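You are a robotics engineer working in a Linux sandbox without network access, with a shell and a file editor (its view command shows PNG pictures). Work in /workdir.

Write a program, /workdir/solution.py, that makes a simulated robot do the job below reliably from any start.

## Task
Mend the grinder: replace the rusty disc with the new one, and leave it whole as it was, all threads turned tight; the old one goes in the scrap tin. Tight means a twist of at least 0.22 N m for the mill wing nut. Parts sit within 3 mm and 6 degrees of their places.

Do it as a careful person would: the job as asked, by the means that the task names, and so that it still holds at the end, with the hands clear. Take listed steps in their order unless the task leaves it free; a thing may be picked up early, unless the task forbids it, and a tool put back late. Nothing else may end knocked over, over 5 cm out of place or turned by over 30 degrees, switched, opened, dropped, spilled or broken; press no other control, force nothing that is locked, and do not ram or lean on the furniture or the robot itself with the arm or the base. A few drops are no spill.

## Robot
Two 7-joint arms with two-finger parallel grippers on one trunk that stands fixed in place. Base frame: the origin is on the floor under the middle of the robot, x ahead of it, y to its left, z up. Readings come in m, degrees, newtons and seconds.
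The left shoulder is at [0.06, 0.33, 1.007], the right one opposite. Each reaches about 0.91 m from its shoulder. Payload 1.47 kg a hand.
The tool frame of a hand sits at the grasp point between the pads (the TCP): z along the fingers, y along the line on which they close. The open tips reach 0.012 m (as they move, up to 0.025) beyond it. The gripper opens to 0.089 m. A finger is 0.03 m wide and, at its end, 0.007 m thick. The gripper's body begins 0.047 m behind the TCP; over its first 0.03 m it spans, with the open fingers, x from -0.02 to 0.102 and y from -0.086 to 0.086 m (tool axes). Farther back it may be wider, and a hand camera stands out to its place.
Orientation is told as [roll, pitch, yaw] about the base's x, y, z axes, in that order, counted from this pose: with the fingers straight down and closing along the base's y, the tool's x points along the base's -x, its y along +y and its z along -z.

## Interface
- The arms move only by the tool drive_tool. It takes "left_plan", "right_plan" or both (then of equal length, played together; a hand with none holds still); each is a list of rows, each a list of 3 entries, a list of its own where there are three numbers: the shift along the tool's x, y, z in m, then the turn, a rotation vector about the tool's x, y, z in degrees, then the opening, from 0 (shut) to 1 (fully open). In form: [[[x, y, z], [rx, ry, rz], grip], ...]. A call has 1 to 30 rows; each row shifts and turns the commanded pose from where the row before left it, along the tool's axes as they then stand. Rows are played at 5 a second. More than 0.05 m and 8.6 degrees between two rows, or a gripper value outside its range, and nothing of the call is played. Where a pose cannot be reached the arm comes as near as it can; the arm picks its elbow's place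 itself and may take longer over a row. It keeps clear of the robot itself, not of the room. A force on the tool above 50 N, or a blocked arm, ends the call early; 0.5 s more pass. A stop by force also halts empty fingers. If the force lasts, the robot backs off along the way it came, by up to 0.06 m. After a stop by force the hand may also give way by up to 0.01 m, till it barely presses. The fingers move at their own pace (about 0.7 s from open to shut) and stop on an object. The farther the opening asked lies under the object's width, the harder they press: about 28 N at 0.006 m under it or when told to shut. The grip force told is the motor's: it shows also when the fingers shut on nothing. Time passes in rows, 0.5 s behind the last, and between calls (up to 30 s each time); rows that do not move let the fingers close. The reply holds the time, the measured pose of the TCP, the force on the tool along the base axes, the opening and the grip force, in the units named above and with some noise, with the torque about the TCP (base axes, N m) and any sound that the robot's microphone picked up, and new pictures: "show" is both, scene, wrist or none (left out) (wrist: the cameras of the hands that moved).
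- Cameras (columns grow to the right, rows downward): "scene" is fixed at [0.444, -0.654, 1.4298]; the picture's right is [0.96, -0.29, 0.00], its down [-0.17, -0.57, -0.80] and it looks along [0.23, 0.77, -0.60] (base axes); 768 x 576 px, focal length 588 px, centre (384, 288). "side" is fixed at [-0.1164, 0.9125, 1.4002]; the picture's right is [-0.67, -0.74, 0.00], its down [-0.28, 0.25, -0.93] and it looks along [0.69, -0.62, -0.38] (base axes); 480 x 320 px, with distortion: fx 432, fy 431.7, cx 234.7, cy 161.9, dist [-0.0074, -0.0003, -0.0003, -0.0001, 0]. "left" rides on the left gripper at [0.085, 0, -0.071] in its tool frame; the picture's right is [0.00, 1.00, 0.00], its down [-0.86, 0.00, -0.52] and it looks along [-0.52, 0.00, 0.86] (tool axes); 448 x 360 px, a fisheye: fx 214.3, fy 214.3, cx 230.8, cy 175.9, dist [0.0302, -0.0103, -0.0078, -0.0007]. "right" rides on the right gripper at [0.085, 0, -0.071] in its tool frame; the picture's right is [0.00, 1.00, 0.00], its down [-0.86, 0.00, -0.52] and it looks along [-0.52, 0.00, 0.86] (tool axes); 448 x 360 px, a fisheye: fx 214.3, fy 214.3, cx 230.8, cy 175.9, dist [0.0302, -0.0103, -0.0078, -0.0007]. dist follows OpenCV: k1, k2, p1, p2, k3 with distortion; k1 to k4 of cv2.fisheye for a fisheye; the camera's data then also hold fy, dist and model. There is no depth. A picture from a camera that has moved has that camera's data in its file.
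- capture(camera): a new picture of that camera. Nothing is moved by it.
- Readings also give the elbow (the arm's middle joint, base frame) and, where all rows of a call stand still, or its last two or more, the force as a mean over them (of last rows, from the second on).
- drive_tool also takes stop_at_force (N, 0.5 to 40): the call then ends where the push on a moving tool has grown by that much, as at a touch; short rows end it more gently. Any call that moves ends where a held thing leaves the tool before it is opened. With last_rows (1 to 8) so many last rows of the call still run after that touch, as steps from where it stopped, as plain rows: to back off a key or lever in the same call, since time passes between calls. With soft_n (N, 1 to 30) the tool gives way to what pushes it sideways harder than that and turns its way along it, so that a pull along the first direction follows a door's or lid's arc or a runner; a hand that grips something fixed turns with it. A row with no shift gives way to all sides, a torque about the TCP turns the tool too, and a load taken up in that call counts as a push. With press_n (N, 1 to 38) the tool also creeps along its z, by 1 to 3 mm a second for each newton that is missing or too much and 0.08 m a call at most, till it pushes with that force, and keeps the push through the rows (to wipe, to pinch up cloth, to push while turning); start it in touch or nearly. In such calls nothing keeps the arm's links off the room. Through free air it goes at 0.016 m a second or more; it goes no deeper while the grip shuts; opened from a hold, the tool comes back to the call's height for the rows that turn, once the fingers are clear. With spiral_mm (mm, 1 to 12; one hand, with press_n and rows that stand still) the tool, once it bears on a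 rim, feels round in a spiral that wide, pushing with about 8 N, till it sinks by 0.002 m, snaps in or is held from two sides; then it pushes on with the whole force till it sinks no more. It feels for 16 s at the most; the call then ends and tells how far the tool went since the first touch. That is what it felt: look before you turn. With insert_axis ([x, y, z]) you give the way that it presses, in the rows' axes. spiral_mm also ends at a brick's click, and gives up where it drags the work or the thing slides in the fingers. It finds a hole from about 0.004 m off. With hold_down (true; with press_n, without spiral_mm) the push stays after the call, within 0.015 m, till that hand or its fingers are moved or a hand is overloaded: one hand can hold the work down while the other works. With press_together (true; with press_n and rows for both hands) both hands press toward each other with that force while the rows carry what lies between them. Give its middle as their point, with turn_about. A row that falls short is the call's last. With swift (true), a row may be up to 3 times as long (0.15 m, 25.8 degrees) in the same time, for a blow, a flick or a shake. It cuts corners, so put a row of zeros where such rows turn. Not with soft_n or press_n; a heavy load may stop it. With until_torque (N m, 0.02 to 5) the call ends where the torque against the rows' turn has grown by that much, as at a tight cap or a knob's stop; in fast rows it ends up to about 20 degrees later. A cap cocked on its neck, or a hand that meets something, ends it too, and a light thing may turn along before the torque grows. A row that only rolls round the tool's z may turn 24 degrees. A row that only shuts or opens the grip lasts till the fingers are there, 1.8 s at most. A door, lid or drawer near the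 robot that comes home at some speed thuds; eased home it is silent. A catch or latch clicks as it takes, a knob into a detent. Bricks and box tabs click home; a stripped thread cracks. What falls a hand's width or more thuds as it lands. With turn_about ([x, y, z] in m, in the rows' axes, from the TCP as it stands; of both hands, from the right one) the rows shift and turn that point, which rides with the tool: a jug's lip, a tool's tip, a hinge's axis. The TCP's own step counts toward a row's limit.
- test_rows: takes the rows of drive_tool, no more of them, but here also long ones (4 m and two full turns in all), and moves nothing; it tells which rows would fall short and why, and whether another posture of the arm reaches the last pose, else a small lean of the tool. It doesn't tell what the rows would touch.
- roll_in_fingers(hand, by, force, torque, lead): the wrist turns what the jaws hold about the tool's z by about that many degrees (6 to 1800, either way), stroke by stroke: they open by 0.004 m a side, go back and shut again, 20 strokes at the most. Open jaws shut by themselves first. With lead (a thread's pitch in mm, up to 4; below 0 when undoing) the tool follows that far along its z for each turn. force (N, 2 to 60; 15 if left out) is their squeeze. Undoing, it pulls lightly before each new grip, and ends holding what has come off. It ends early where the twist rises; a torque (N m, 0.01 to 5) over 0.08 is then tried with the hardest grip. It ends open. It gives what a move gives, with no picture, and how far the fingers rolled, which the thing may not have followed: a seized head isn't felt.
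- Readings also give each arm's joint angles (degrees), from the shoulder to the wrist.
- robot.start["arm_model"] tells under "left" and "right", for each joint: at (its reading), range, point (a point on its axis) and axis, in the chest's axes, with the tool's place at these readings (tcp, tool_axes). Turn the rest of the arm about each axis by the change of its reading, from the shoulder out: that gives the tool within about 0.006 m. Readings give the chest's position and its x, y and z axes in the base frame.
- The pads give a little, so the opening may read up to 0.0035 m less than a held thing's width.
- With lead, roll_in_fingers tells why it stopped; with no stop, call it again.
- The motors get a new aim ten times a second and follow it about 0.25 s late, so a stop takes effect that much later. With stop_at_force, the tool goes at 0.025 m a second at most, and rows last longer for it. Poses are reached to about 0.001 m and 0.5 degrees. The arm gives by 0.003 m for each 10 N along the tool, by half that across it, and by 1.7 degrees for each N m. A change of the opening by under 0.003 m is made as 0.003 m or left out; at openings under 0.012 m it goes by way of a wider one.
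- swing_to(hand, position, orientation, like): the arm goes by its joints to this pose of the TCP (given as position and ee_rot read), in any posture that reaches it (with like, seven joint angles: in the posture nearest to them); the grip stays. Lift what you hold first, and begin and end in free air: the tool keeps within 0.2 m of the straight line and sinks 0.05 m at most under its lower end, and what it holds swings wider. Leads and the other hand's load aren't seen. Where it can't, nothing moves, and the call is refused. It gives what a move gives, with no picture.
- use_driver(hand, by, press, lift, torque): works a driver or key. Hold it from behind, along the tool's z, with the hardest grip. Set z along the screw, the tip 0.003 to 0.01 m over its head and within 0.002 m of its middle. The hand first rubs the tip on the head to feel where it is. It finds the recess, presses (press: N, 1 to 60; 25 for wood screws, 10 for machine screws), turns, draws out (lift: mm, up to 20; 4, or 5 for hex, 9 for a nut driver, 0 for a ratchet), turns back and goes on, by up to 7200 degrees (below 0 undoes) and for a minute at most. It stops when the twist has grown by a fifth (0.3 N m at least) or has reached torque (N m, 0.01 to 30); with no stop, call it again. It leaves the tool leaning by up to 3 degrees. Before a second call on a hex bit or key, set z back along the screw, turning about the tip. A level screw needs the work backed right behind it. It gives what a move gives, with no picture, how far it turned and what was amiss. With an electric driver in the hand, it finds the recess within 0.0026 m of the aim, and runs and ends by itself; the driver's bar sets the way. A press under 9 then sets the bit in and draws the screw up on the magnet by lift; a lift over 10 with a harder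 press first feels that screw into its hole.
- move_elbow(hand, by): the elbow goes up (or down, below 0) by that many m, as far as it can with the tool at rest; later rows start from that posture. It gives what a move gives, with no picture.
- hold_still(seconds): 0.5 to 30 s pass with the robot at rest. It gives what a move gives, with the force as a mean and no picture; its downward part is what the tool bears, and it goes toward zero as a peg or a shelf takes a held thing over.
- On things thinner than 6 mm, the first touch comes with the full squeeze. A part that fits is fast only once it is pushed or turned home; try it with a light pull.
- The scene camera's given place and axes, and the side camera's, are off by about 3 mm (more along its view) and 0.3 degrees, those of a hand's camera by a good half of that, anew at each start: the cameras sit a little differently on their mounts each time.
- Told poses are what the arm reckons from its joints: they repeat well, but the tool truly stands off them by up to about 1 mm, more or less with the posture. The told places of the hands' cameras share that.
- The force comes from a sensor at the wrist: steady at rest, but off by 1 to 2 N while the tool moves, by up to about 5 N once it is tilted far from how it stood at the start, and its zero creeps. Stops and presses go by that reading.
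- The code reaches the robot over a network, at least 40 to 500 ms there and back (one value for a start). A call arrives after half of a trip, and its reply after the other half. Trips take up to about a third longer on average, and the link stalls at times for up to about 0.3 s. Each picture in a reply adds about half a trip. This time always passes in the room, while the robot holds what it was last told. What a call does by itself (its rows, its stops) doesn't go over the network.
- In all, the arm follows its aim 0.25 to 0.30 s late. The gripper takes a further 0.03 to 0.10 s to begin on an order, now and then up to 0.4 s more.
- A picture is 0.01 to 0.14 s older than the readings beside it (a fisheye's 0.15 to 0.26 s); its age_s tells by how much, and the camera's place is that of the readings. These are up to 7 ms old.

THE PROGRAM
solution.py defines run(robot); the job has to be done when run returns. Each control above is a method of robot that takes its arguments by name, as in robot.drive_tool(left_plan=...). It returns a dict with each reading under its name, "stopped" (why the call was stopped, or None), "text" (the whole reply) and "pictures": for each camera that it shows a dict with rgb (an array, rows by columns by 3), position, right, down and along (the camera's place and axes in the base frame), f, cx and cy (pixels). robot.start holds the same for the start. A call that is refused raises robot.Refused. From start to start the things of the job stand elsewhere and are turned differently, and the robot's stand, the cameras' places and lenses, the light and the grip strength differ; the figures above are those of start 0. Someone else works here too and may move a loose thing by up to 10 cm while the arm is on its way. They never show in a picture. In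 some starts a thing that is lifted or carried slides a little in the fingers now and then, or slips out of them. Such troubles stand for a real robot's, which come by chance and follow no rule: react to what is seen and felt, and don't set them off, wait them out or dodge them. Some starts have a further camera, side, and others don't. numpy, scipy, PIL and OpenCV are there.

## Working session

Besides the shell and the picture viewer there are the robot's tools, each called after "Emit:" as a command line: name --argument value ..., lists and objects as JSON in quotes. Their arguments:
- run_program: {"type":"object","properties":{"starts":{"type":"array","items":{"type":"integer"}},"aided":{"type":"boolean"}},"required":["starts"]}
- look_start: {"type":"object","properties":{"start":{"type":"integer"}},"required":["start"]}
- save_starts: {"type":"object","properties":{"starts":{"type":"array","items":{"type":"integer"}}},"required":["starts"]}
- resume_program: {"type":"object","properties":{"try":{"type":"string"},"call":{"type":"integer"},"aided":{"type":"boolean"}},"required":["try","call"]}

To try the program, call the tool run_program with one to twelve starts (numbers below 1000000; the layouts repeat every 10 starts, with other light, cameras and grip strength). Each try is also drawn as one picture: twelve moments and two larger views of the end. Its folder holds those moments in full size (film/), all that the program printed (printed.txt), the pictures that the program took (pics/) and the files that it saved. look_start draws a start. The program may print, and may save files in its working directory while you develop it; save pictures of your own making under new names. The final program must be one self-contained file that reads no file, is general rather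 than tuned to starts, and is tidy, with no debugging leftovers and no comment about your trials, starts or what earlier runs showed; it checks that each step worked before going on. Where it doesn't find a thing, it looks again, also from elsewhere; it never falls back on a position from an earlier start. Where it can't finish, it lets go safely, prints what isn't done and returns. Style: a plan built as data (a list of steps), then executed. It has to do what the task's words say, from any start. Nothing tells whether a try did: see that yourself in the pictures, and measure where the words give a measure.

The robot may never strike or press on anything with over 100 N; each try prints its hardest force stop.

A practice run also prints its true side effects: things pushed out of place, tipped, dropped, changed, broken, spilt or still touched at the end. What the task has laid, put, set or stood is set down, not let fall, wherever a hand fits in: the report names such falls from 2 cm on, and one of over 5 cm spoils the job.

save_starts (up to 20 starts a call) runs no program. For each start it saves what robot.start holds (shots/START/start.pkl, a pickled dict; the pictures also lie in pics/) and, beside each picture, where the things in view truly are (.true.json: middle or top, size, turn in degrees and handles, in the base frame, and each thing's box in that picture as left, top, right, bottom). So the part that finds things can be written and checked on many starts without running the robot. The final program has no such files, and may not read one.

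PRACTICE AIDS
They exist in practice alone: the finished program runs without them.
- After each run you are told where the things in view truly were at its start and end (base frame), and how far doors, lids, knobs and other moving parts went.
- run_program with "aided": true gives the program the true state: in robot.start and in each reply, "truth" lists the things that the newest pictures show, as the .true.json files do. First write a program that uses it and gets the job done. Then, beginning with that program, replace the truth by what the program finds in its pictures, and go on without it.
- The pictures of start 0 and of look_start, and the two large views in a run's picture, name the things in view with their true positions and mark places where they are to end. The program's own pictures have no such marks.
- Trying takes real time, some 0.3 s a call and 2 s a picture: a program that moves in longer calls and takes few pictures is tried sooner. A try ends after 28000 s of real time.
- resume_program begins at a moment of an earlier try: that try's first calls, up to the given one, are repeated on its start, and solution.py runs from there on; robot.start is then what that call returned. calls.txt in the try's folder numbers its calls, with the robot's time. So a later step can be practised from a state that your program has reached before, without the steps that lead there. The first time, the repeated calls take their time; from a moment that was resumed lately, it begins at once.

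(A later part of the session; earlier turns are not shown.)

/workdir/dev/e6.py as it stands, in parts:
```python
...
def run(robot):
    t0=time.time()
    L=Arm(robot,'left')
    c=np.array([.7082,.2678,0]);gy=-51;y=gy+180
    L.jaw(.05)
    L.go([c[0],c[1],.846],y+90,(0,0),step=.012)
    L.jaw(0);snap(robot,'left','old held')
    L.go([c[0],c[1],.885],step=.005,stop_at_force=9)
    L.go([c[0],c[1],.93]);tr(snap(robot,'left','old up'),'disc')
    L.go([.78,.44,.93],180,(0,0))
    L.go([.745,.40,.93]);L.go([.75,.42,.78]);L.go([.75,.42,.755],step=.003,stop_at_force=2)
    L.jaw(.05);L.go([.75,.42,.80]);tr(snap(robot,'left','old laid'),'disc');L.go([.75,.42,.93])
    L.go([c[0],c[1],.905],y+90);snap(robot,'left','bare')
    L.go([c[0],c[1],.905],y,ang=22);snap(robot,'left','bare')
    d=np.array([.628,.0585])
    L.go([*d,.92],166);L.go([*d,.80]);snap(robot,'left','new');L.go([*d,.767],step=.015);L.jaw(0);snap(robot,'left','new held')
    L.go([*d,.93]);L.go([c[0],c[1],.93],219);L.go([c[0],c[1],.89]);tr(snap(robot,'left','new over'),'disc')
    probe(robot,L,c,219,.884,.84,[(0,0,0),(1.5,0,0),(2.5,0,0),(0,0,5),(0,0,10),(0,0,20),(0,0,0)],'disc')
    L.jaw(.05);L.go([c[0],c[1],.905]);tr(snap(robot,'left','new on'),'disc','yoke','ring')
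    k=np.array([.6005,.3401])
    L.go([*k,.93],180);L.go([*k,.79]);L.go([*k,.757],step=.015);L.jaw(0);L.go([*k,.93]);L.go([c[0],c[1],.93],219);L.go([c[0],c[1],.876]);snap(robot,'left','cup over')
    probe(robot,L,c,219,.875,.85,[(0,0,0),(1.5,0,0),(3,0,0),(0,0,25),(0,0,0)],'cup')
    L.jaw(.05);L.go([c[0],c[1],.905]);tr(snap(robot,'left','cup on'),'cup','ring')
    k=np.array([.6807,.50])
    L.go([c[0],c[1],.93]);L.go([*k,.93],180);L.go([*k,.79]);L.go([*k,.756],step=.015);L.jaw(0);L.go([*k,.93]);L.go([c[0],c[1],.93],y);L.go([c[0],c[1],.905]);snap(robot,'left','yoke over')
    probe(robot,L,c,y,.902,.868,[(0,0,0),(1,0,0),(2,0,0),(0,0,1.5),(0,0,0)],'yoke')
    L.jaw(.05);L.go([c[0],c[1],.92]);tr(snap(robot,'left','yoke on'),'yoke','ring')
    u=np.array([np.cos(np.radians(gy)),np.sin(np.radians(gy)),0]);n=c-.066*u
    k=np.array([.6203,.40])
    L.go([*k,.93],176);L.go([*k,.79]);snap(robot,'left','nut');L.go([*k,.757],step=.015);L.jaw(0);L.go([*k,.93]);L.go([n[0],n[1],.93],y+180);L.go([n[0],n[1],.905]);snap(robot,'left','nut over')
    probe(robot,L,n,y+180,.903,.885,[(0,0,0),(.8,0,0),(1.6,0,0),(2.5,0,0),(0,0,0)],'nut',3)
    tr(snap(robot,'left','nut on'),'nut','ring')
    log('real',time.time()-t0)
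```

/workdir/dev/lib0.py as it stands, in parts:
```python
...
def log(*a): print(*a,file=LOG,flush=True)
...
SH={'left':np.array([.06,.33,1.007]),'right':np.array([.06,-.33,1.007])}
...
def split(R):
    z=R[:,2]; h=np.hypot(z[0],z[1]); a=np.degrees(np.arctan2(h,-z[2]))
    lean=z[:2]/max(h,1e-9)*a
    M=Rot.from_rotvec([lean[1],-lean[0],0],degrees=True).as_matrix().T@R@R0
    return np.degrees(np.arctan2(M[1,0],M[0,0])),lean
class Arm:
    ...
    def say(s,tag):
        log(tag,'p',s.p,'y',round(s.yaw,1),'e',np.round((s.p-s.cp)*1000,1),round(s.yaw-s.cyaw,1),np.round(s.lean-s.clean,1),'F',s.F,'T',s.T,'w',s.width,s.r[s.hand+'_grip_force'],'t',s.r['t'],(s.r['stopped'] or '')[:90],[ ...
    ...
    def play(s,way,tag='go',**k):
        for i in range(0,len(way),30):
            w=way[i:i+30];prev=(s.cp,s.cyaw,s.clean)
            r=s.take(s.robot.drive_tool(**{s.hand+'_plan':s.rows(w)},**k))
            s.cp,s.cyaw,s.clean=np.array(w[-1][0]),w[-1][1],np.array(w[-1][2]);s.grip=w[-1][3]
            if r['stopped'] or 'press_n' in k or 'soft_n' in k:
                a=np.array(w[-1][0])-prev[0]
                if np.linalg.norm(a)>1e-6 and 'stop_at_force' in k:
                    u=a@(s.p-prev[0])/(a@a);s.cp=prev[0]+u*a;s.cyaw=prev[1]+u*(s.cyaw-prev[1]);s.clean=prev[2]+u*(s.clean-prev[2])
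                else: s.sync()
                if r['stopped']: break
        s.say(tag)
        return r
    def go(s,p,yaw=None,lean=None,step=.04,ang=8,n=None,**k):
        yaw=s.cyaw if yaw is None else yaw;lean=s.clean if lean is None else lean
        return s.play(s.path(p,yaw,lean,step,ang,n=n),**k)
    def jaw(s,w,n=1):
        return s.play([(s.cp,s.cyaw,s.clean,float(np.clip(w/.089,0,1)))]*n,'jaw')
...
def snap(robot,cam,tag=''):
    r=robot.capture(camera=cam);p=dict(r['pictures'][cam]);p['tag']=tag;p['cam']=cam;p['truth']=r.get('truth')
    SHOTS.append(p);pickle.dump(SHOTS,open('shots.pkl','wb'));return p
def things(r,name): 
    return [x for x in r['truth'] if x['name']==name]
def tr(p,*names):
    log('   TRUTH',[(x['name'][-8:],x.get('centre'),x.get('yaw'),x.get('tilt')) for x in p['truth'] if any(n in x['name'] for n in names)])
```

View /workdir/dev/m.png

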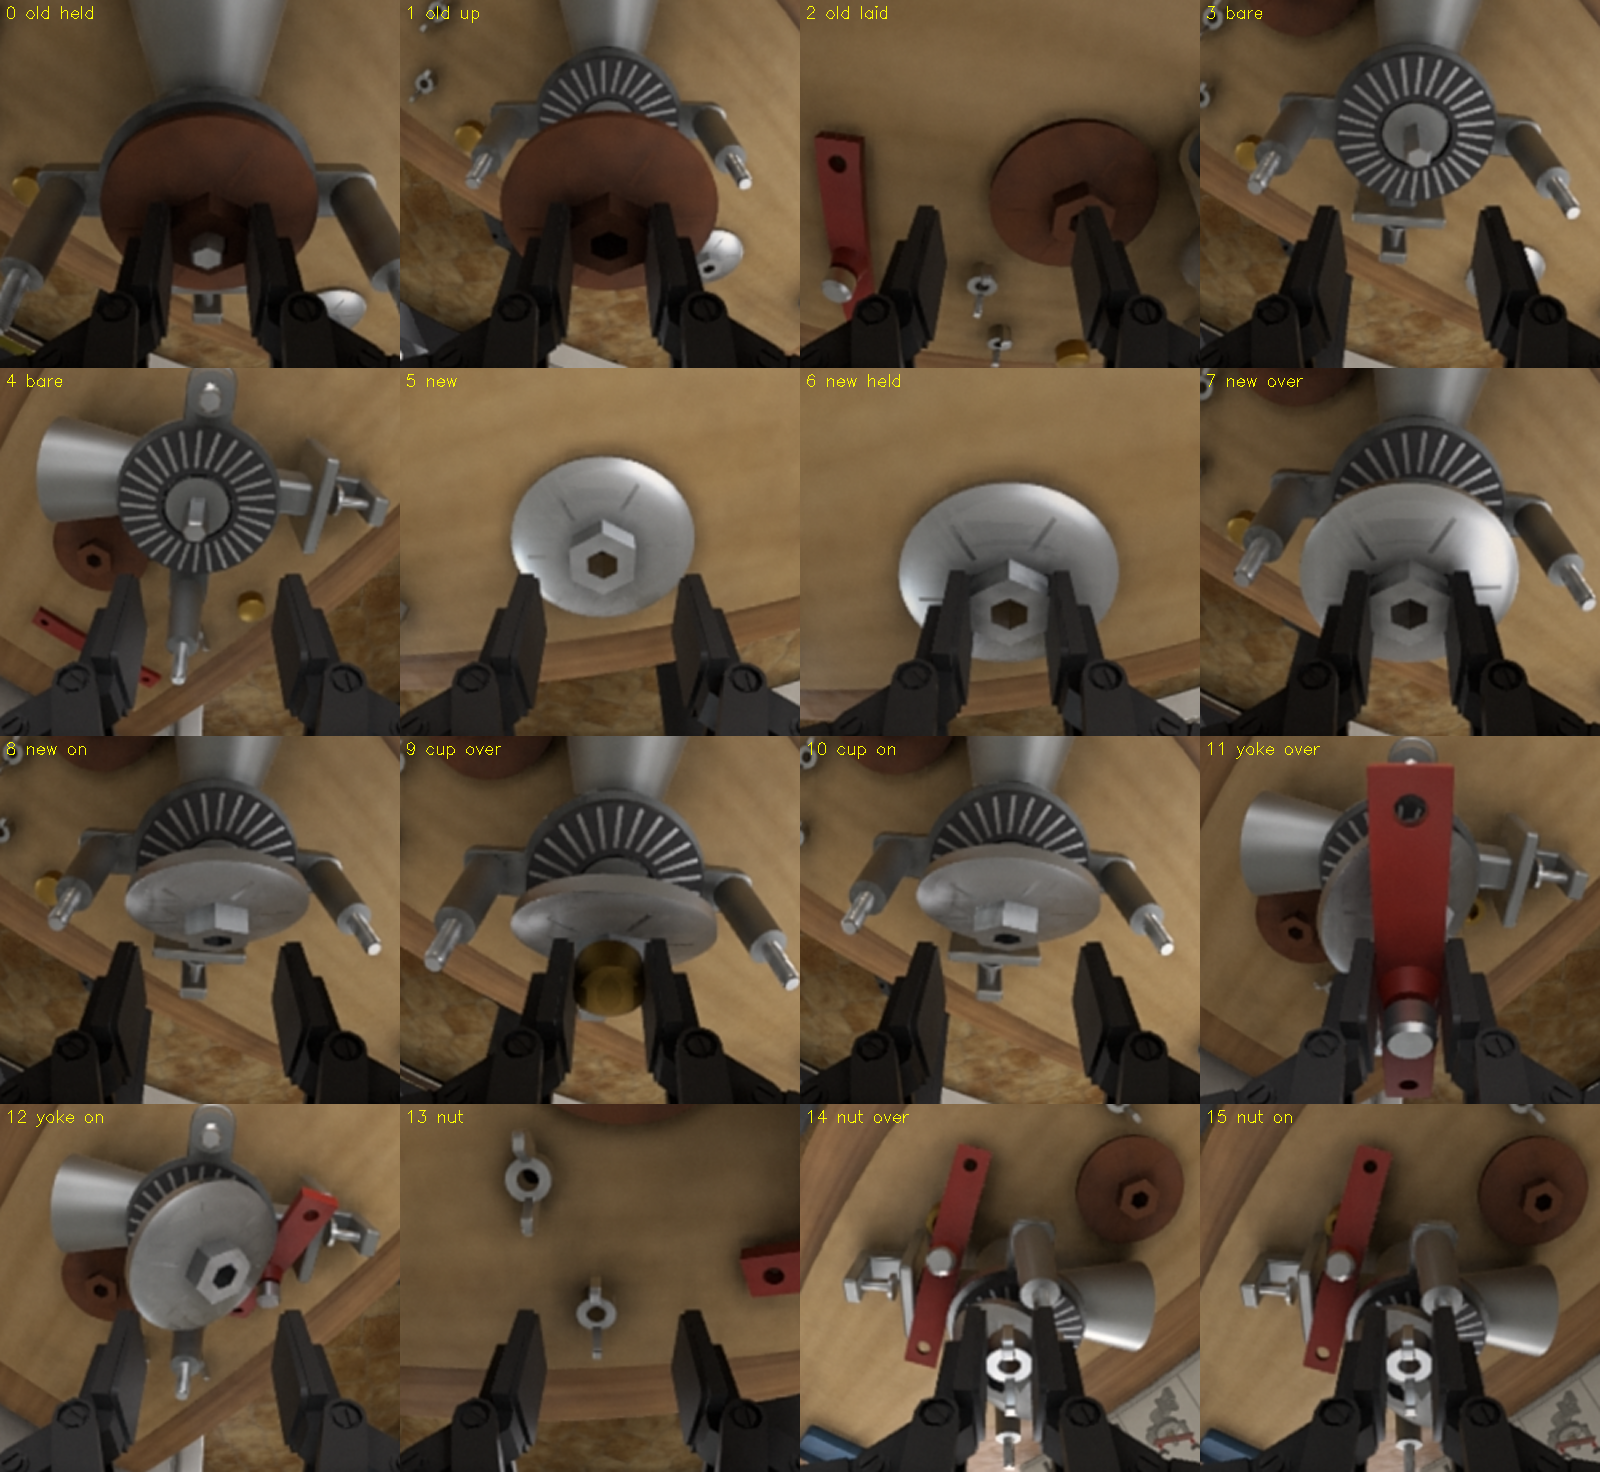

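```bash
cd /workdir; R=runs/007_start0; head -34 $R/log.txt | grep -v TRUTH | sed 's/ p \[/ [/' | cut -c1-230
```

```text
jaw [0.7082 0.2675 0.8705] y 218.9 e [ 0.   0.  -0.1] 0.0 [0. 0.] F [ 0.1 -0.1 -0.1] T [0.02 0.01 0.01] w 0.05 0.1 t 308.7  
go [0.7086 0.2671 0.8465] y 218.9 e [ 0.4 -0.7  0.5] -0.1 [0.1 0.1] F [ 0.4 -0.1  0.3] T [0.02 0.06 0.  ] w 0.05 0.1 t 310.2  
jaw [0.7085 0.2673 0.8468] y 218.9 e [ 0.3 -0.5  0.8] -0.1 [0.1 0.1] F [-0.5  0.   0.5] T [0.15 0.01 0.01] w 0.028 27.6 t 312.1  
go [0.7085 0.2677 0.8853] y 218.9 e [ 0.3 -0.1  0.3] -0.1 [0.1 0.1] F [ 0.3 -0.1 -2.5] T [0.01 0.05 0.  ] w 0.028 28.2 t 315.3  
go [0.7081 0.268  0.93  ] y 219.0 e [-0.1  0.2  0. ] 0.0 [0.1 0.1] F [ 0.2 -0.2 -3. ] T [0.04 0.03 0.  ] w 0.028 27.5 t 316.7  
go [0.7591 0.3946 0.9291] y 190.2 e [-20.9 -45.4  -0.9] 10.2 [ 0.  -0.2] F [-0.2  0.1 -2.3] T [ 0.   -0.03  0.01] w 0.028 27.6 t 319.3  
go [0.7315 0.3481 0.9291] y 190.2 e [-13.5 -51.9  -0.9] 10.2 [ 0.  -0.2] F [ 0.2 -0.2 -2.4] T [0.01 0.03 0.  ] w 0.028 27.6 t 320.9  
go [0.7392 0.3744 0.8094] y 190.1 e [0. 0. 0.] 0.0 [0. 0.] F [ 0.9 -1.2 -0.2] T [0.18 0.11 0.02] w 0.0 22.7 t 322.9 stopped in row 4 (left hand): the force on the tool passed its limit at 50 N (the readings 
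go [0.7447 0.3997 0.775 ] y 190.1 e [-1.  -2.  -1.9] 0.0 [-0.2 -0. ] F [ 0.4 -0.1  0.2] T [0.02 0.07 0.01] w 0.0 22.7 t 327.1 stopped in row 16 (left hand): the force on the tool changed by as much as was asked; the  
jaw [0.7444 0.3993 0.7747] y 190.1 e [-1.3 -2.4 -2.2] 0.0 [-0.2  0.1] F [ 0.2 -0.3  0.1] T [0.04 0.03 0.01] w 0.0497 0.1 t 328.6  
go [0.7493 0.4178 0.7989] y 189.8 e [-0.7 -2.2 -1.1] -0.3 [ 0.  -0.2] F [0.4 0.3 0.8] T [-0.02  0.06 -0.01] w 0.0497 0.0 t 329.8  
go [0.7488 0.4184 0.9272] y 189.8 e [-1.2 -1.6 -2.8] -0.3 [-0.1 -0.2] F [ 0.4 -0.3 -0.5] T [0.04 0.06 0.01] w 0.0497 0.0 t 332.1  
go [0.7068 0.2664 0.9039] y 219.0 e [-1.4 -1.4 -1.1] -0.0 [0.1 0.2] F [-0.1 -0.1 -0.1] T [ 0.05 -0.02  0.  ] w 0.0497 0.0 t 333.9  
go [0.7062 0.2664 0.9023] y 128.8 e [-2.  -1.4 -2.7] -0.2 [-0.1  0. ] F [-0.1 -0.3  0. ] T [ 0.06 -0.01  0.  ] w 0.0497 0.1 t 337.2  
go [0.6266 0.0577 0.9195] y 165.8 e [-1.4 -0.8 -0.5] -0.2 [ 0.1 -0.1] F [ 0.1 -0.3  0.2] T [0.04 0.01 0.  ] w 0.0497 0.1 t 340.7  
go [0.6259 0.0568 0.7992] y 165.8 e [-2.1 -1.7 -0.8] -0.2 [ 0.1 -0.1] F [ 0.1 -0.1  0.1] T [0.01 0.01 0.01] w 0.0497 0.1 t 343.0  
go [0.6261 0.0569 0.7665] y 165.8 e [-1.9 -1.6 -0.5] -0.2 [-0.  -0.1] F [ 0.  -0.2  0.1] T [0.03 0.   0.01] w 0.0497 0.1 t 345.1  
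jaw [0.626  0.0569 0.7668] y 165.8 e [-2.  -1.6 -0.2] -0.2 [ 0.1 -0.1] F [0.6 0.  0.1] T [ 0.05 -0.09  0.01] w 0.028 28.1 t 346.7  
go [0.6256 0.0569 0.9292] y 165.9 e [-2.4 -1.6 -0.8] -0.1 [-0.1 -0.1] F [ 0.6 -0.4 -3.1] T [0.05 0.09 0.01] w 0.028 28.1 t 349.2  
go [0.7072 0.2659 0.9292] y 218.6 e [-1.  -1.9 -0.8] -0.4 [ 0.  -0.3] F [ 0.4 -0.1 -2.5] T [0.04 0.06 0.01] w 0.028 28.5 t 351.7  
go [0.707  0.2661 0.8884] y 219.0 e [-1.2 -1.7 -1.6] -0.0 [ 0.  -0.3] F [ 0.  -0.6 -2.3] T [0.08 0.02 0.01] w 0.028 28.4 t 353.1  
go [0.7066 0.266  0.8825] y 219.0 e [-1.6 -1.8 -1.5] -0.0 [-0.1 -0.3] F [ 0.3 -0.3 -2.3] T [0.05 0.05 0.  ] w 0.028 28.1 t 354.9  
go [0.7072 0.2659 0.8733] y 219.0 e [-1.  -1.9  0. ] -0.0 [-0.1 -0.3] F [ 0.  -0.3 -1.8] T [0.04 0.   0.02] w 0.028 28.0 t 356.7 stopped in row 5 (left hand): the force on the tool changed by as much as was asked; the c 
PROBE disc 0 0 0 z 0.8733 xy [-1.  -1.9] -0.0 [ 0.  -0.3 -1.8] [0.04 0.   0.02]
go [0.7083 0.2657 0.8835] y 219.0 e [-1.4 -2.1 -0.5] -0.0 [-0.1 -0.3] F [ 0.3 -0.4 -2.7] T [0.06 0.05 0.  ] w 0.028 28.1 t 358.1  
go [0.7089 0.2657 0.8732] y 219.0 e [-0.8 -2.1  0. ] -0.0 [-0.1 -0.3] F [-0.2 -0.1 -1.4] T [0.04 0.02 0.01] w 0.028 28.0 t 360.0 stopped in row 5 (left hand): the force on the tool changed by as much as was asked; the c 
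PROBE disc 1.5 0 0 z 0.8732 xy [ 0.7 -2.1] -0.0 [-0.2 -0.1 -1.4] [0.04 0.02 0.01]
go [0.7088 0.2659 0.8843] y 219.0 e [-0.9 -1.9  0.3] -0.0 [-0.1 -0.3] F [ 0.2 -0.3 -2.6] T [0.05 0.02 0.  ] w 0.028 28.0 t 361.4  
go [0.7089 0.2658 0.8841] y 219.0 e [-1.8 -2.   0.1] -0.0 [-0.1 -0.3] F [ 0.2 -0.1 -2.6] T [0.02 0.03 0.  ] w 0.028 27.8 t 362.5  
go [0.7098 0.2657 0.873 ] y 219.0 e [-0.9 -2.1  0. ] -0.0 [-0.1 -0.3] F [ 0.2 -0.2 -1.8] T [0.04 0.04 0.01] w 0.028 27.6 t 364.5 stopped in row 6 (left hand): the force on the tool changed by as much as was asked; the c 
PROBE disc 2.5 0 0 z 0.873 xy [ 1.6 -2.1] -0.0 [ 0.2 -0.2 -1.8] [0.04 0.04 0.01]
```

```bash
cd /workdir; python3 - <<'E'
s=open('dev/lib0.py').read()
s=s.replace("""                if r['stopped']: break
        s.say(tag)
""","""                if r['stopped']: break
        s.say(tag)
        e=s.p-s.cp-s.F*[.00015,.00015,.0003]
        if np.linalg.norm(e)>.006: raise RuntimeError('short')
        s.cp=s.cp+.4*e;s.cyaw+=.3*(s.yaw-s.cyaw);s.clean=s.clean+.3*(s.lean-s.clean)
""")
s=s.replace("lean=s.clean if lean is None else lean","lean=(0,0) if lean is None else lean")
open('dev/lib0.py','w').write(s)
s=open('dev/e6.py').read()
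s=s.replace("""    L.go([.78,.44,.93],180,(0,0))
    L.go([.745,.40,.93]);L.go([.75,.42,.78]);L.go([.75,.42,.755],step=.003,stop_at_force=2)
    L.jaw(.05);L.go([.75,.42,.80]);tr(snap(robot,'left','old laid'),'disc');L.go([.75,.42,.93])""",
"""    L.go([.748,.428,.93],180);L.go([.748,.428,.78]);L.go([.748,.428,.755],step=.003,stop_at_force=2)
    L.jaw(.05);L.go([.748,.428,.93])""")
s=s.replace("[(0,0,0),(1.5,0,0),(2.5,0,0),(0,0,5),(0,0,10),(0,0,20),(0,0,0)]","[(0,0,0),(1.2,0,0),(2.2,0,0),(0,0,6),(0,0,12),(0,0,0)]")
s=s.replace("    log('real',time.time()-t0)\n","""    Y=y+180
    L.go(L.cp-[0,0,.0008],Y)
    z=L.cp[2]
    for k in range(16):
        p=np.array([n[0],n[1],z-k*.000625]);way=[]
        if k:
            way+=[(L.cp,L.cyaw,L.clean,.05/.089)]
            way+=[(L.cp+(p-L.cp)*u,L.cyaw+(Y-L.cyaw)*u,L.clean,.05/.089) for u in np.arange(1,10)/9]
            way+=[(p,Y,L.clean,.05/.089),(p,Y,L.clean,0)]
        way+=[(p-[0,0,.000625*u],Y-180*u,L.clean,0) for u in np.arange(1,9)/8]
        r=L.play(way,'STROKE',until_torque=.12)
        if k<3 or k>10: tr(snap(robot,'left','k%d'%k),'nut','ring')
        if r['stopped']: log(r['text'].split('chest axes')[1]);break
        if k==0:
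            p=L.cp.copy();r=L.go(p+[0,0,.004],step=.0005,stop_at_force=3.5);log('PROBE pull',r['stopped'],L.p-p);L.go(p)
    for k in range(25):
        L.play([(L.cp,L.cyaw-2,L.clean,0)],'TIGHT')
        if abs(L.T[2])>.42: break
    tr(snap(robot,'left','tight'),'nut','ring')
    log('real',time.time()-t0)
""")
open('dev/e6.py','w').write(s)
E
cat dev/lib0.py dev/e6.py > solution.py
```

```text
(no output)
```

Emit:
resume_program --try "006_start0" --call 119 --aided true

```text
start 0: the program crashed; ended at 591 s after 135 calls; force stops 0; side effects: mill nut0 is still touched; picture: runs/008_start0/film.png
truly, at the start (base frame, m): spare corn grinder middle [0.694, 0.257, 0.801], turned -51.0 degrees; fixed grinding ring middle [0.708, 0.268, 0.804], turned -51.0 degrees; new disc middle [0.628, 0.059, 0.74], turned 76.0 degrees; brass thrust cup middle [0.708, 0.268, 0.838], turned -51.0 degrees; red mill yoke middle [0.708, 0.268, 0.865], turned -51.0 degrees; mill wing nut middle [0.667, 0.319, 0.867], turned -51.0 degrees; mill wing nut middle [0.749, 0.216, 0.867], turned -51.0 degrees; rusty disc middle [0.708, 0.268, 0.819], turned -51.0 degrees; scrap tin top [0.72, -0.203, 0.734], turned -92.0 degrees
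truly, at the end (base frame, m): spare corn grinder middle [0.696, 0.25, 0.801], turned -52.0 degrees; fixed grinding ring middle [0.71, 0.261, 0.804], turned -52.0 degrees; new disc middle [0.71, 0.261, 0.819], turned 129.0 degrees; brass thrust cup middle [0.711, 0.261, 0.838], turned -51.0 degrees; red mill yoke middle [0.711, 0.261, 0.865], turned -52.0 degrees; mill wing nut middle [0.669, 0.313, 0.868], turned 149.0 degrees; mill wing nut middle [0.681, 0.42, 0.741], turned -3.0 degrees; rusty disc middle [0.749, 0.427, 0.74], turned -90.0 degrees; scrap tin top [0.721, -0.203, 0.734], turned -92.0 degrees; mill board middle [0.712, 0.143, 0.725], turned -92.0 degrees; corn mill leaflet middle [1.068, 0.173, 0.853], turned -89.0 degrees
Traceback (most recent call last):
  File "solution.py", line 119, in run
    r=L.play(way,'STROKE',until_torque=.12)
  File "solution.py", line 54, in play
    if np.linalg.norm(e)>.006: raise RuntimeError('short')
                               ^^^^^^^^^^^^^^^^^^^^^^^^^^^
RuntimeError: short
```

```bash
cd /workdir; R=$(ls -d runs/* | tail -1); wc -l $R/log.txt $R/calls.txt; grep -E "PROBE|TRUTH|real|STROKE|TIGHT|^stop" $R/log.txt | sed 's/ p \[/ [/; s/wing nut//g' | cut -c1-190
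```

```text
  148 runs/008_start0/log.txt
  254 runs/008_start0/calls.txt
  402 total
   TRUTH [('new disc', [0.628, 0.058, 0.74], 76.0, 0), ('sty disc', [0.708, 0.268, 0.902], -51.0, 0)]
   TRUTH [('new disc', [0.709, 0.267, 0.862], 129.0, 0), ('sty disc', [0.749, 0.427, 0.74], -90.0, 0)]
PROBE disc 0 0 0 z 0.8701 xy [0.1 0.2] 0.0 [ 0.4 -0.2 -2.5] [0.04 0.07 0.01]
PROBE disc 1.2 0 0 z 0.8702 xy [0.8 0.3] 0.0 [-0.6  0.5 -2.8] [0.06 0.06 0.  ]
PROBE disc 2.2 0 0 z 0.8716 xy [ 1.5 -0.1] 0.0 [ 0.  -0.2 -2.5] [0.04 0.   0.01]
PROBE disc 0 0 6 z 0.8462 xy [0.1 0.4] 5.8 [ 0.1 -0.2 -2.1] [ 0.06 -0.01  0.  ]
PROBE disc 0 0 12 z 0.8462 xy [-0.3  0.7] 12.3 [ 0.  -0.1 -2.2] [0.02 0.   0.  ]
PROBE disc 0 0 0 z 0.8461 xy [0.2 0.1] 0.3 [ 0.3 -0.1 -2.1] [0.04 0.01 0.  ]
   TRUTH [('ing ring', [0.708, 0.268, 0.804], -51.0, 0), ('new disc', [0.708, 0.267, 0.819], 129.0, 0), ('ill yoke', [0.681, 0.5, 0.747], 0.0, 0), ('sty disc', [0.749, 0.427, 0.74], -90.0, 0
PROBE cup 0 0 0 z 0.8573 xy [ 0.5 -0.1] -0.2 [ 0.3 -0.3  0.4] [0.07 0.02 0.  ]
PROBE cup 1.5 0 0 z 0.8604 xy [0.8 0. ] 0.3 [ 0.  -0.3 -0.6] [0.04 0.01 0.01]
PROBE cup 3 0 0 z 0.8625 xy [2.6 0.4] 0.3 [-0.8  0.1  0. ] [0.04 0.04 0.  ]
PROBE cup 0 0 25 z 0.8572 xy [0.4 0.1] 24.6 [-0.2 -0.1  0. ] [0.05 0.   0.  ]
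PROBE cup 0 0 0 z 0.8572 xy [0.6 0.2] 0.2 [ 0.2 -0.2 -0.1] [0.04 0.01 0.  ]
   TRUTH [('ing ring', [0.708, 0.268, 0.804], -51.0, 0), ('rust cup', [0.709, 0.268, 0.838], -51.0, 0)]
PROBE yoke 0 0 0 z 0.8741 xy [0.7 0.1] -0.0 [ 0.2 -0.1 -0.6] [-0.02 -0.07  0.02]
PROBE yoke 1 0 0 z 0.8743 xy [ 1.1 -0.2] -0.0 [ 0.3 -0.4 -1.7] [0.07 0.05 0.  ]
PROBE yoke 2 0 0 z 0.8963 xy [1.1 0.3] -0.0 [-0.2  0.1 -1.7] [ 0.   -0.02  0.  ]
PROBE yoke 0 0 1.5 z 0.8977 xy [-0.2 -0.7] 1.5 [ 0.  -0.5 -1.6] [0.07 0.   0.  ]
PROBE yoke 0 0 0 z 0.8741 xy [0.5 0.1] -0.1 [ 0.5 -0.1 -0.2] [ 0.02  0.01 -0.01]
   TRUTH [('ing ring', [0.708, 0.268, 0.804], -51.0, 0), ('ill yoke', [0.709, 0.268, 0.865], -51.0, 0)]
PROBE nut 0 0 0 z 0.8909 xy [-0.4 -0.1] -0.2 [-0.1 -0.4  0.5] [0.03 0.02 0.01]
PROBE nut 0.8 0 0 z 0.8989 xy [0.2 0. ] 0.3 [-0.3 -0.1  0. ] [0.04 0.02 0.01]
PROBE nut 1.6 0 0 z 0.8993 xy [1.5 0.4] -0.2 [-0.2 -0.2  0.4] [0.03 0.01 0.  ]
PROBE nut 2.5 0 0 z 0.8994 xy [2.5 0. ] -0.2 [ 0.1 -0.3  0.5] [0.07 0.   0.01]
PROBE nut 0 0 0 z 0.8982 xy [-0.4 -0.4] 0.3 [-0.3 -0.3  0. ] [0.08 0.   0.01]
   TRUTH [('ing ring', [0.708, 0.268, 0.804], -50.0, 0), ('', [0.667, 0.319, 0.882], 129.0, 1), ('', [0.681, 0.42, 0.741], -3.0, 0)]
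STROKE [0.6662 0.319  0.8983] y 128.9 e [-0.5 -0.1  1.2] -0.1 [ 0.3 -0.2] F [-1.9 -0.6  2.6] T [0.04 0.06 0.01] w 0.0168 27.8 t 504.1  
   TRUTH [('ing ring', [0.708, 0.268, 0.804], -50.0, 0), ('', [0.667, 0.318, 0.883], -51.0, 1), ('', [0.681, 0.42, 0.741], -3.0, 0)]
PROBE pull None [ 0.00020709 -0.00029098  0.0034033 ]
STROKE [0.6647 0.3203 0.8959] y 129.0 e [-2.   1.2 -0.6] 0.0 [-0.3  0.2] F [-4.7 -0.2  1.1] T [0.04 0.06 0.04] w 0.0168 27.7 t 515.6  
   TRUTH [('ing ring', [0.708, 0.268, 0.804], -51.0, 0), ('', [0.666, 0.319, 0.874], 134.0, 0), ('', [0.681, 0.42, 0.741], -3.0, 0)]
STROKE [0.6662 0.3191 0.8947] y 129.0 e [-0.5  0.  -1.2] 0.0 [-0.   0.2] F [-4.9 -0.5  1.8] T [0.11 0.16 0.05] w 0.0161 27.7 t 523.2  
   TRUTH [('ing ring', [0.708, 0.268, 0.804], -51.0, 0), ('', [0.666, 0.319, 0.874], -31.0, 0), ('', [0.681, 0.42, 0.741], -3.0, 0)]
STROKE [0.6661 0.3207 0.8955] y 129.0 e [-0.6  1.6  0.2] -0.0 [0.1 0.3] F [-3.   2.   0.7] T [0.16 0.13 0.04] w 0.0161 28.1 t 530.2  
STROKE [0.6662 0.322  0.8946] y 129.0 e [-0.5  2.9 -0. ] 0.0 [-0.1  0.1] F [-5.   2.5  1.8] T [0.28 0.07 0.04] w 0.0161 28.0 t 537.6  
STROKE [0.6661 0.3218 0.8934] y 128.9 e [-0.6  2.7 -0.6] -0.1 [0.1 0.2] F [-3.3  5.4  0.3] T [0.29 0.07 0.04] w 0.0161 27.9 t 545.4  
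STROKE [0.6661 0.3232 0.8932] y 129.5 e [-0.6  4.1 -0.2] 0.5 [0.  0.2] F [-3.   7.6  1.8] T [0.23 0.08 0.05] w 0.0161 28.1 t 552.3  
STROKE [0.6674 0.324  0.8932] y 129.3 e [0.7 4.9 0.4] 0.3 [-0.1  0.4] F [-1.8  9.3  2.3] T [ 0.21 -0.05  0.07] w 0.0161 27.7 t 559.7  
STROKE [0.6663 0.3232 0.893 ] y 129.7 e [-0.4  4.1  0.9] 0.7 [0.1 0.4] F [-3.3  9.6  3.5] T [ 0.23 -0.01  0.06] w 0.0161 28.2 t 567.8  
STROKE [0.6661 0.3223 0.8925] y 129.4 e [-0.6  3.2  1. ] 0.4 [0.1 0.1] F [-4.6  9.4  4.2] T [0.23 0.23 0.06] w 0.0161 28.1 t 576.2  
STROKE [0.666  0.3182 0.8905] y 128.8 e [-0.7 -0.9 -0.4] -0.2 [ 0. -0.] F [-3.7  6.4  2.4] T [0.28 0.   0.06] w 0.0161 27.4 t 584.7  
STROKE [0.6692 0.3129 0.8896] y 128.8 e [ 2.5 -6.2 -0.7] -0.2 [ 0.6 -0.9] F [ 4.5  0.6 -0.1] T [-0.07 -0.11  0.04] w 0.0161 28.0 t 591.2  
```

```bash
cd /workdir; cat > dev/e7.py <<'E'
import time
def run(robot):
    t0=time.time()
    L=Arm(robot,'left');R=Arm(robot,'right')
    R.go([.36,-.38,1.08],-20)
    g=[t for t in robot.start['truth'] if 'yoke' in t['name']][0];c=np.array(g['centre']);gy=g['yaw']
    L.go([c[0]-.14,c[1]-.03,1.02],170,(25,0));s=snap(robot,'left','survey')
    y=gy+270
    L.go([c[0],c[1],.92],y-90)
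    for k in range(3):
        L.play([(L.cp,L.cyaw+(y-90+90*k-L.cyaw)*u,L.clean,1) for u in (.25,.5,.75,1,1)]) if k else None
        snap(robot,'left','mill');log('q',L.q)
    d=np.array(things(s,'new disc')[0]['centre'])
    v=d[:2]-SH['left'][:2];r=np.linalg.norm(v);v/=r;a=np.degrees(np.arctan2(v[1],v[0]))
    p=d[:2]-v*max(0,r-.69)
    L.go([*p,.93],a+180);L.go([*p,.81]);snap(robot,'left','disc');log('q',L.q)
    L.go([*p,.93]);L.go([.45,.35,1.0])
    t=np.array([x for x in robot.start['truth']+s['truth'] if x['name']=='scrap tin' and 'top' in x][0]['top'])
    v=t[:2]-SH['right'][:2];r=np.linalg.norm(v);v/=r;a=np.degrees(np.arctan2(v[1],v[0]))
    R.go([*(t[:2]-.05*v),.95],a-180,v*12);R.go([*(t[:2]-.04*v),.85],a-180,v*12);snap(robot,'right','tin');log('q',R.q)
    log('real',t0,time.time())
E
cat dev/lib0.py dev/e7.py > solution.py
```

```text
(no output)
```

Emit:
run_program --starts '[20,21,22,23,24,25,26,27,28,29]' --aided true

```text
start 20: the program ran to its end; ended at 35 s after 17 calls; force stops 0; side effects: none; picture: runs/009_start20/film.png
truly, at the start (base frame, m): spare corn grinder middle [0.694, 0.257, 0.801], turned -51.0 degrees; fixed grinding ring middle [0.708, 0.268, 0.804], turned -51.0 degrees; new disc middle [0.628, 0.059, 0.74], turned 76.0 degrees; brass thrust cup middle [0.708, 0.268, 0.838], turned -51.0 degrees; red mill yoke middle [0.708, 0.268, 0.865], turned -51.0 degrees; mill wing nut middle [0.667, 0.319, 0.867], turned -51.0 degrees; mill wing nut middle [0.749, 0.216, 0.867], turned -51.0 degrees; rusty disc middle [0.708, 0.268, 0.819], turned -51.0 degrees; scrap tin top [0.72, -0.203, 0.734], turned -92.0 degrees
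truly, at the end (base frame, m): spare corn grinder middle [0.694, 0.257, 0.801], turned -51.0 degrees; fixed grinding ring middle [0.708, 0.268, 0.804], turned -51.0 degrees; new disc middle [0.628, 0.059, 0.74], turned 76.0 degrees; brass thrust cup middle [0.708, 0.268, 0.838], turned -51.0 degrees; red mill yoke middle [0.708, 0.268, 0.865], turned -51.0 degrees; mill wing nut middle [0.667, 0.319, 0.867], turned -51.0 degrees; mill wing nut middle [0.749, 0.216, 0.867], turned -51.0 degrees; rusty disc middle [0.708, 0.268, 0.819], turned -51.0 degrees; scrap tin top [0.72, -0.203, 0.734], turned -92.0 degrees; scrap tin middle [0.72, -0.203, 0.741], turned -92.0 degrees; mill board middle [0.712, 0.143, 0.725], turned -92.0 degrees

start 21: the program ran to its end; ended at 33 s after 17 calls; force stops 0; side effects: none; picture: runs/009_start21/film.png
truly, at the start (base frame, m): spare corn grinder middle [0.711, 0.262, 0.801], turned -85.0 degrees; fixed grinding ring middle [0.728, 0.264, 0.804], turned -85.0 degrees; new disc middle [0.671, 0.034, 0.74], turned -174.0 degrees; brass thrust cup middle [0.728, 0.264, 0.838], turned -85.0 degrees; red mill yoke middle [0.728, 0.264, 0.865], turned -85.0 degrees; mill wing nut middle [0.722, 0.329, 0.867], turned -85.0 degrees; mill wing nut middle [0.734, 0.198, 0.867], turned -85.0 degrees; rusty disc middle [0.728, 0.264, 0.819], turned -85.0 degrees; scrap tin top [0.682, -0.128, 0.734], turned 149.0 degrees
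truly, at the end (base frame, m): spare corn grinder middle [0.711, 0.262, 0.801], turned -85.0 degrees; fixed grinding ring middle [0.728, 0.264, 0.804], turned -85.0 degrees; new disc middle [0.671, 0.034, 0.74], turned -174.0 degrees; brass thrust cup middle [0.728, 0.264, 0.838], turned -85.0 degrees; red mill yoke middle [0.728, 0.264, 0.865], turned -85.0 degrees; mill wing nut middle [0.722, 0.329, 0.867], turned -85.0 degrees; mill wing nut middle [0.734, 0.198, 0.867], turned -85.0 degrees; rusty disc middle [0.728, 0.264, 0.819], turned -85.0 degrees; scrap tin top [0.682, -0.128, 0.734], turned 149.0 degrees; scrap tin middle [0.682, -0.128, 0.741], turned 149.0 degrees; mill board middle [0.708, 0.155, 0.725], turned -87.0 degrees

start 22: the program ran to its end; ended at 32 s after 17 calls; force stops 0; side effects: none; picture: runs/009_start22/film.png
truly, at the start (base frame, m): spare corn grinder middle [0.702, 0.37, 0.801], turned -134.0 degrees; fixed grinding ring middle [0.715, 0.358, 0.804], turned -134.0 degrees; new disc middle [0.747, 0.114, 0.74], turned 61.0 degrees; brass thrust cup middle [0.715, 0.358, 0.838], turned -134.0 degrees; red mill yoke middle [0.715, 0.358, 0.865], turned -134.0 degrees; mill wing nut middle [0.76, 0.406, 0.867], turned -134.0 degrees; mill wing nut middle [0.669, 0.31, 0.867], turned -134.0 degrees; rusty disc middle [0.715, 0.358, 0.819], turned -134.0 degrees; scrap tin top [0.765, -0.104, 0.734], turned -89.0 degrees
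truly, at the end (base frame, m): spare corn grinder middle [0.702, 0.37, 0.801], turned -134.0 degrees; fixed grinding ring middle [0.715, 0.358, 0.804], turned -134.0 degrees; new disc middle [0.747, 0.114, 0.74], turned 61.0 degrees; brass thrust cup middle [0.715, 0.358, 0.838], turned -134.0 degrees; red mill yoke middle [0.715, 0.358, 0.865], turned -134.0 degrees; mill wing nut middle [0.76, 0.406, 0.867], turned -134.0 degrees; mill wing nut middle [0.669, 0.31, 0.867], turned -134.0 degrees; rusty disc middle [0.715, 0.358, 0.819], turned -134.0 degrees; scrap tin top [0.765, -0.104, 0.734], turned -89.0 degrees; scrap tin middle [0.765, -0.104, 0.741], turned -89.0 degrees; mill board middle [0.738, 0.24, 0.725], turned -89.0 degrees

start 23: the program ran to its end; ended at 36 s after 17 calls; force stops 0; side effects: none; picture: runs/009_start23/film.png
truly, at the start (base frame, m): spare corn grinder middle [0.723, 0.168, 0.801], turned -64.0 degrees; fixed grinding ring middle [0.738, 0.176, 0.804], turned -64.0 degrees; new disc middle [0.578, -0.026, 0.74], turned 106.0 degrees; brass thrust cup middle [0.738, 0.176, 0.838], turned -64.0 degrees; red mill yoke middle [0.738, 0.176, 0.865], turned -64.0 degrees; mill wing nut middle [0.709, 0.235, 0.867], turned -64.0 degrees; mill wing nut middle [0.768, 0.117, 0.867], turned -64.0 degrees; rusty disc middle [0.738, 0.176, 0.819], turned -64.0 degrees; scrap tin top [0.703, -0.248, 0.734], turned -92.0 degrees
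truly, at the end (base frame, m): spare corn grinder middle [0.723, 0.168, 0.801], turned -64.0 degrees; fixed grinding ring middle [0.738, 0.176, 0.804], turned -64.0 degrees; new disc middle [0.578, -0.026, 0.74], turned 106.0 degrees; brass thrust cup middle [0.738, 0.176, 0.838], turned -64.0 degrees; red mill yoke middle [0.738, 0.176, 0.865], turned -64.0 degrees; mill wing nut middle [0.709, 0.235, 0.867], turned -64.0 degrees; mill wing nut middle [0.768, 0.117, 0.867], turned -64.0 degrees; rusty disc middle [0.738, 0.176, 0.819], turned -64.0 degrees; scrap tin top [0.703, -0.248, 0.734], turned -92.0 degrees; scrap tin middle [0.703, -0.248, 0.741], turned -92.0 degrees; mill board middle [0.692, 0.097, 0.725], turned -92.0 degrees

start 24: the program ran to its end; ended at 31 s after 17 calls; force stops 0; side effects: none; picture: runs/009_start24/film.png
truly, at the start (base frame, m): spare corn grinder middle [0.701, 0.199, 0.801], turned -114.0 degrees; fixed grinding ring middle [0.718, 0.192, 0.804], turned -114.0 degrees; new disc middle [0.619, -0.052, 0.74], turned -179.0 degrees; brass thrust cup middle [0.718, 0.192, 0.838], turned -114.0 degrees; red mill yoke middle [0.718, 0.192, 0.865], turned -114.0 degrees; mill wing nut middle [0.744, 0.253, 0.867], turned -114.0 degrees; mill wing nut middle [0.691, 0.132, 0.867], turned -114.0 degrees; rusty disc middle [0.718, 0.192, 0.819], turned -114.0 degrees; scrap tin top [0.741, -0.302, 0.734], turned -90.0 degrees
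truly, at the end (base frame, m): spare corn grinder middle [0.701, 0.199, 0.801], turned -114.0 degrees; fixed grinding ring middle [0.718, 0.192, 0.804], turned -114.0 degrees; new disc middle [0.619, -0.052, 0.74], turned -179.0 degrees; brass thrust cup middle [0.718, 0.192, 0.838], turned -114.0 degrees; red mill yoke middle [0.718, 0.192, 0.865], turned -114.0 degrees; mill wing nut middle [0.744, 0.253, 0.867], turned -114.0 degrees; mill wing nut middle [0.691, 0.132, 0.867], turned -114.0 degrees; rusty disc middle [0.718, 0.192, 0.819], turned -114.0 degrees; scrap tin top [0.741, -0.302, 0.734], turned -90.0 degrees; scrap tin middle [0.741, -0.302, 0.741], turned -90.0 degrees; mill board middle [0.719, 0.043, 0.725], turned -90.0 degrees

start 25: the program ran to its end; ended at 30 s after 17 calls; force stops 0; side effects: none; picture: runs/009_start25/film.png
truly, at the start (base frame, m): spare corn grinder middle [0.726, 0.387, 0.801], turned -76.0 degrees; fixed grinding ring middle [0.743, 0.392, 0.804], turned -76.0 degrees; new disc middle [0.584, 0.177, 0.74], turned -142.0 degrees; brass thrust cup middle [0.743, 0.392, 0.838], turned -76.0 degrees; red mill yoke middle [0.743, 0.392, 0.865], turned -76.0 degrees; mill wing nut middle [0.727, 0.456, 0.867], turned -76.0 degrees; mill wing nut middle [0.759, 0.328, 0.867], turned -76.0 degrees; rusty disc middle [0.743, 0.392, 0.819], turned -76.0 degrees; scrap tin top [0.712, 0.009, 0.734], turned -94.0 degrees; scrap tin middle [0.712, 0.009, 0.741], turned -94.0 degrees
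truly, at the end (base frame, m): spare corn grinder middle [0.726, 0.387, 0.801], turned -76.0 degrees; fixed grinding ring middle [0.743, 0.392, 0.804], turned -76.0 degrees; new disc middle [0.584, 0.177, 0.74], turned -142.0 degrees; brass thrust cup middle [0.743, 0.392, 0.838], turned -76.0 degrees; red mill yoke middle [0.743, 0.392, 0.865], turned -76.0 degrees; mill wing nut middle [0.727, 0.456, 0.867], turned -76.0 degrees; mill wing nut middle [0.759, 0.328, 0.867], turned -76.0 degrees; rusty disc middle [0.743, 0.392, 0.819], turned -76.0 degrees; scrap tin top [0.712, 0.009, 0.734], turned -94.0 degrees; scrap tin middle [0.712, 0.009, 0.741], turned -94.0 degrees; mill board middle [0.717, 0.354, 0.725], turned -94.0 degrees

start 26: the program ran to its end; ended at 33 s after 17 calls; force stops 0; side effects: none; picture: runs/009_start26/film.png
truly, at the start (base frame, m): spare corn grinder middle [0.704, 0.237, 0.801], turned -111.0 degrees; fixed grinding ring middle [0.72, 0.231, 0.804], turned -111.0 degrees; new disc middle [0.744, 0.036, 0.74], turned 157.0 degrees; brass thrust cup middle [0.72, 0.231, 0.838], turned -111.0 degrees; red mill yoke middle [0.72, 0.231, 0.865], turned -111.0 degrees; mill wing nut middle [0.744, 0.293, 0.867], turned -111.0 degrees; mill wing nut middle [0.696, 0.17, 0.867], turned -111.0 degrees; rusty disc middle [0.72, 0.231, 0.819], turned -111.0 degrees; scrap tin top [0.723, -0.183, 0.734], turned -89.0 degrees
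truly, at the end (base frame, m): spare corn grinder middle [0.704, 0.237, 0.801], turned -111.0 degrees; fixed grinding ring middle [0.72, 0.231, 0.804], turned -111.0 degrees; new disc middle [0.744, 0.036, 0.74], turned 157.0 degrees; brass thrust cup middle [0.72, 0.231, 0.838], turned -111.0 degrees; red mill yoke middle [0.72, 0.231, 0.865], turned -111.0 degrees; mill wing nut middle [0.744, 0.293, 0.867], turned -111.0 degrees; mill wing nut middle [0.696, 0.17, 0.867], turned -111.0 degrees; rusty disc middle [0.72, 0.231, 0.819], turned -111.0 degrees; scrap tin top [0.723, -0.183, 0.734], turned -89.0 degrees; scrap tin middle [0.723, -0.183, 0.741], turned -89.0 degrees; mill board middle [0.695, 0.162, 0.725], turned -89.0 degrees

start 27: the program ran to its end; ended at 33 s after 17 calls; force stops 0; side effects: none; picture: runs/009_start27/film.png
truly, at the start (base frame, m): spare corn grinder middle [0.728, 0.316, 0.801], turned -113.0 degrees; fixed grinding ring middle [0.744, 0.31, 0.804], turned -113.0 degrees; new disc middle [0.612, -0.011, 0.74], turned 27.0 degrees; brass thrust cup middle [0.744, 0.31, 0.838], turned -113.0 degrees; red mill yoke middle [0.744, 0.31, 0.865], turned -113.0 degrees; mill wing nut middle [0.77, 0.37, 0.867], turned -113.0 degrees; mill wing nut middle [0.717, 0.249, 0.867], turned -113.0 degrees; rusty disc middle [0.744, 0.31, 0.819], turned -113.0 degrees; scrap tin top [0.767, -0.143, 0.734], turned -85.0 degrees
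truly, at the end (base frame, m): spare corn grinder middle [0.728, 0.316, 0.801], turned -113.0 degrees; fixed grinding ring middle [0.744, 0.31, 0.804], turned -113.0 degrees; new disc middle [0.612, -0.011, 0.74], turned 27.0 degrees; brass thrust cup middle [0.744, 0.31, 0.838], turned -113.0 degrees; red mill yoke middle [0.744, 0.31, 0.865], turned -113.0 degrees; mill wing nut middle [0.77, 0.37, 0.867], turned -113.0 degrees; mill wing nut middle [0.717, 0.249, 0.867], turned -113.0 degrees; rusty disc middle [0.744, 0.31, 0.819], turned -113.0 degrees; scrap tin top [0.767, -0.143, 0.734], turned -85.0 degrees; scrap tin middle [0.767, -0.143, 0.741], turned -85.0 degrees; mill board middle [0.716, 0.199, 0.725], turned -85.0 degrees; corn mill leaflet middle [1.086, 0.095, 0.853], turned -75.0 degrees

start 28: the program ran to its end; ended at 34 s after 17 calls; force stops 0; side effects: none; picture: runs/009_start28/film.png
truly, at the start (base frame, m): spare corn grinder middle [0.707, 0.141, 0.801], turned -95.0 degrees; fixed grinding ring middle [0.725, 0.139, 0.804], turned -95.0 degrees; new disc middle [0.715, -0.042, 0.74], turned 176.0 degrees; brass thrust cup middle [0.725, 0.139, 0.838], turned -95.0 degrees; red mill yoke middle [0.725, 0.139, 0.865], turned -95.0 degrees; mill wing nut middle [0.731, 0.205, 0.867], turned -95.0 degrees; mill wing nut middle [0.719, 0.073, 0.867], turned -95.0 degrees; rusty disc middle [0.725, 0.139, 0.819], turned -95.0 degrees; scrap tin top [0.734, -0.172, 0.734], turned -92.0 degrees
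truly, at the end (base frame, m): spare corn grinder middle [0.707, 0.141, 0.801], turned -95.0 degrees; fixed grinding ring middle [0.725, 0.139, 0.804], turned -95.0 degrees; new disc middle [0.715, -0.042, 0.74], turned 176.0 degrees; brass thrust cup middle [0.725, 0.139, 0.838], turned -95.0 degrees; red mill yoke middle [0.725, 0.139, 0.865], turned -95.0 degrees; mill wing nut middle [0.731, 0.205, 0.867], turned -95.0 degrees; mill wing nut middle [0.719, 0.073, 0.867], turned -95.0 degrees; rusty disc middle [0.725, 0.139, 0.819], turned -95.0 degrees; scrap tin top [0.734, -0.172, 0.734], turned -92.0 degrees; scrap tin middle [0.734, -0.172, 0.741], turned -92.0 degrees; mill board middle [0.723, 0.174, 0.725], turned -92.0 degrees; corn mill leaflet middle [1.042, 0.094, 0.853], turned -95.0 degrees

start 29: the program ran to its end; ended at 37 s after 17 calls; force stops 0; side effects: none; picture: runs/009_start29/film.png
truly, at the start (base frame, m): spare corn grinder middle [0.727, 0.278, 0.801], turned -68.0 degrees; fixed grinding ring middle [0.744, 0.285, 0.804], turned -68.0 degrees; new disc middle [0.576, 0.098, 0.74], turned 75.0 degrees; brass thrust cup middle [0.744, 0.285, 0.838], turned -68.0 degrees; red mill yoke middle [0.744, 0.285, 0.865], turned -68.0 degrees; mill wing nut middle [0.719, 0.346, 0.867], turned -68.0 degrees; mill wing nut middle [0.768, 0.223, 0.867], turned -68.0 degrees; rusty disc middle [0.744, 0.285, 0.819], turned -68.0 degrees; scrap tin top [0.711, -0.015, 0.734], turned -7.0 degrees
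truly, at the end (base frame, m): spare corn grinder middle [0.727, 0.278, 0.801], turned -68.0 degrees; fixed grinding ring middle [0.744, 0.285, 0.804], turned -68.0 degrees; new disc middle [0.576, 0.098, 0.74], turned 75.0 degrees; brass thrust cup middle [0.744, 0.285, 0.838], turned -68.0 degrees; red mill yoke middle [0.744, 0.285, 0.865], turned -68.0 degrees; mill wing nut middle [0.719, 0.346, 0.867], turned -68.0 degrees; mill wing nut middle [0.768, 0.223, 0.867], turned -68.0 degrees; rusty disc middle [0.744, 0.285, 0.819], turned -68.0 degrees; scrap tin top [0.711, -0.015, 0.734], turned -7.0 degrees; scrap tin middle [0.711, -0.015, 0.741], turned -7.0 degrees; mill board middle [0.718, 0.237, 0.725], turned -93.0 degrees
```

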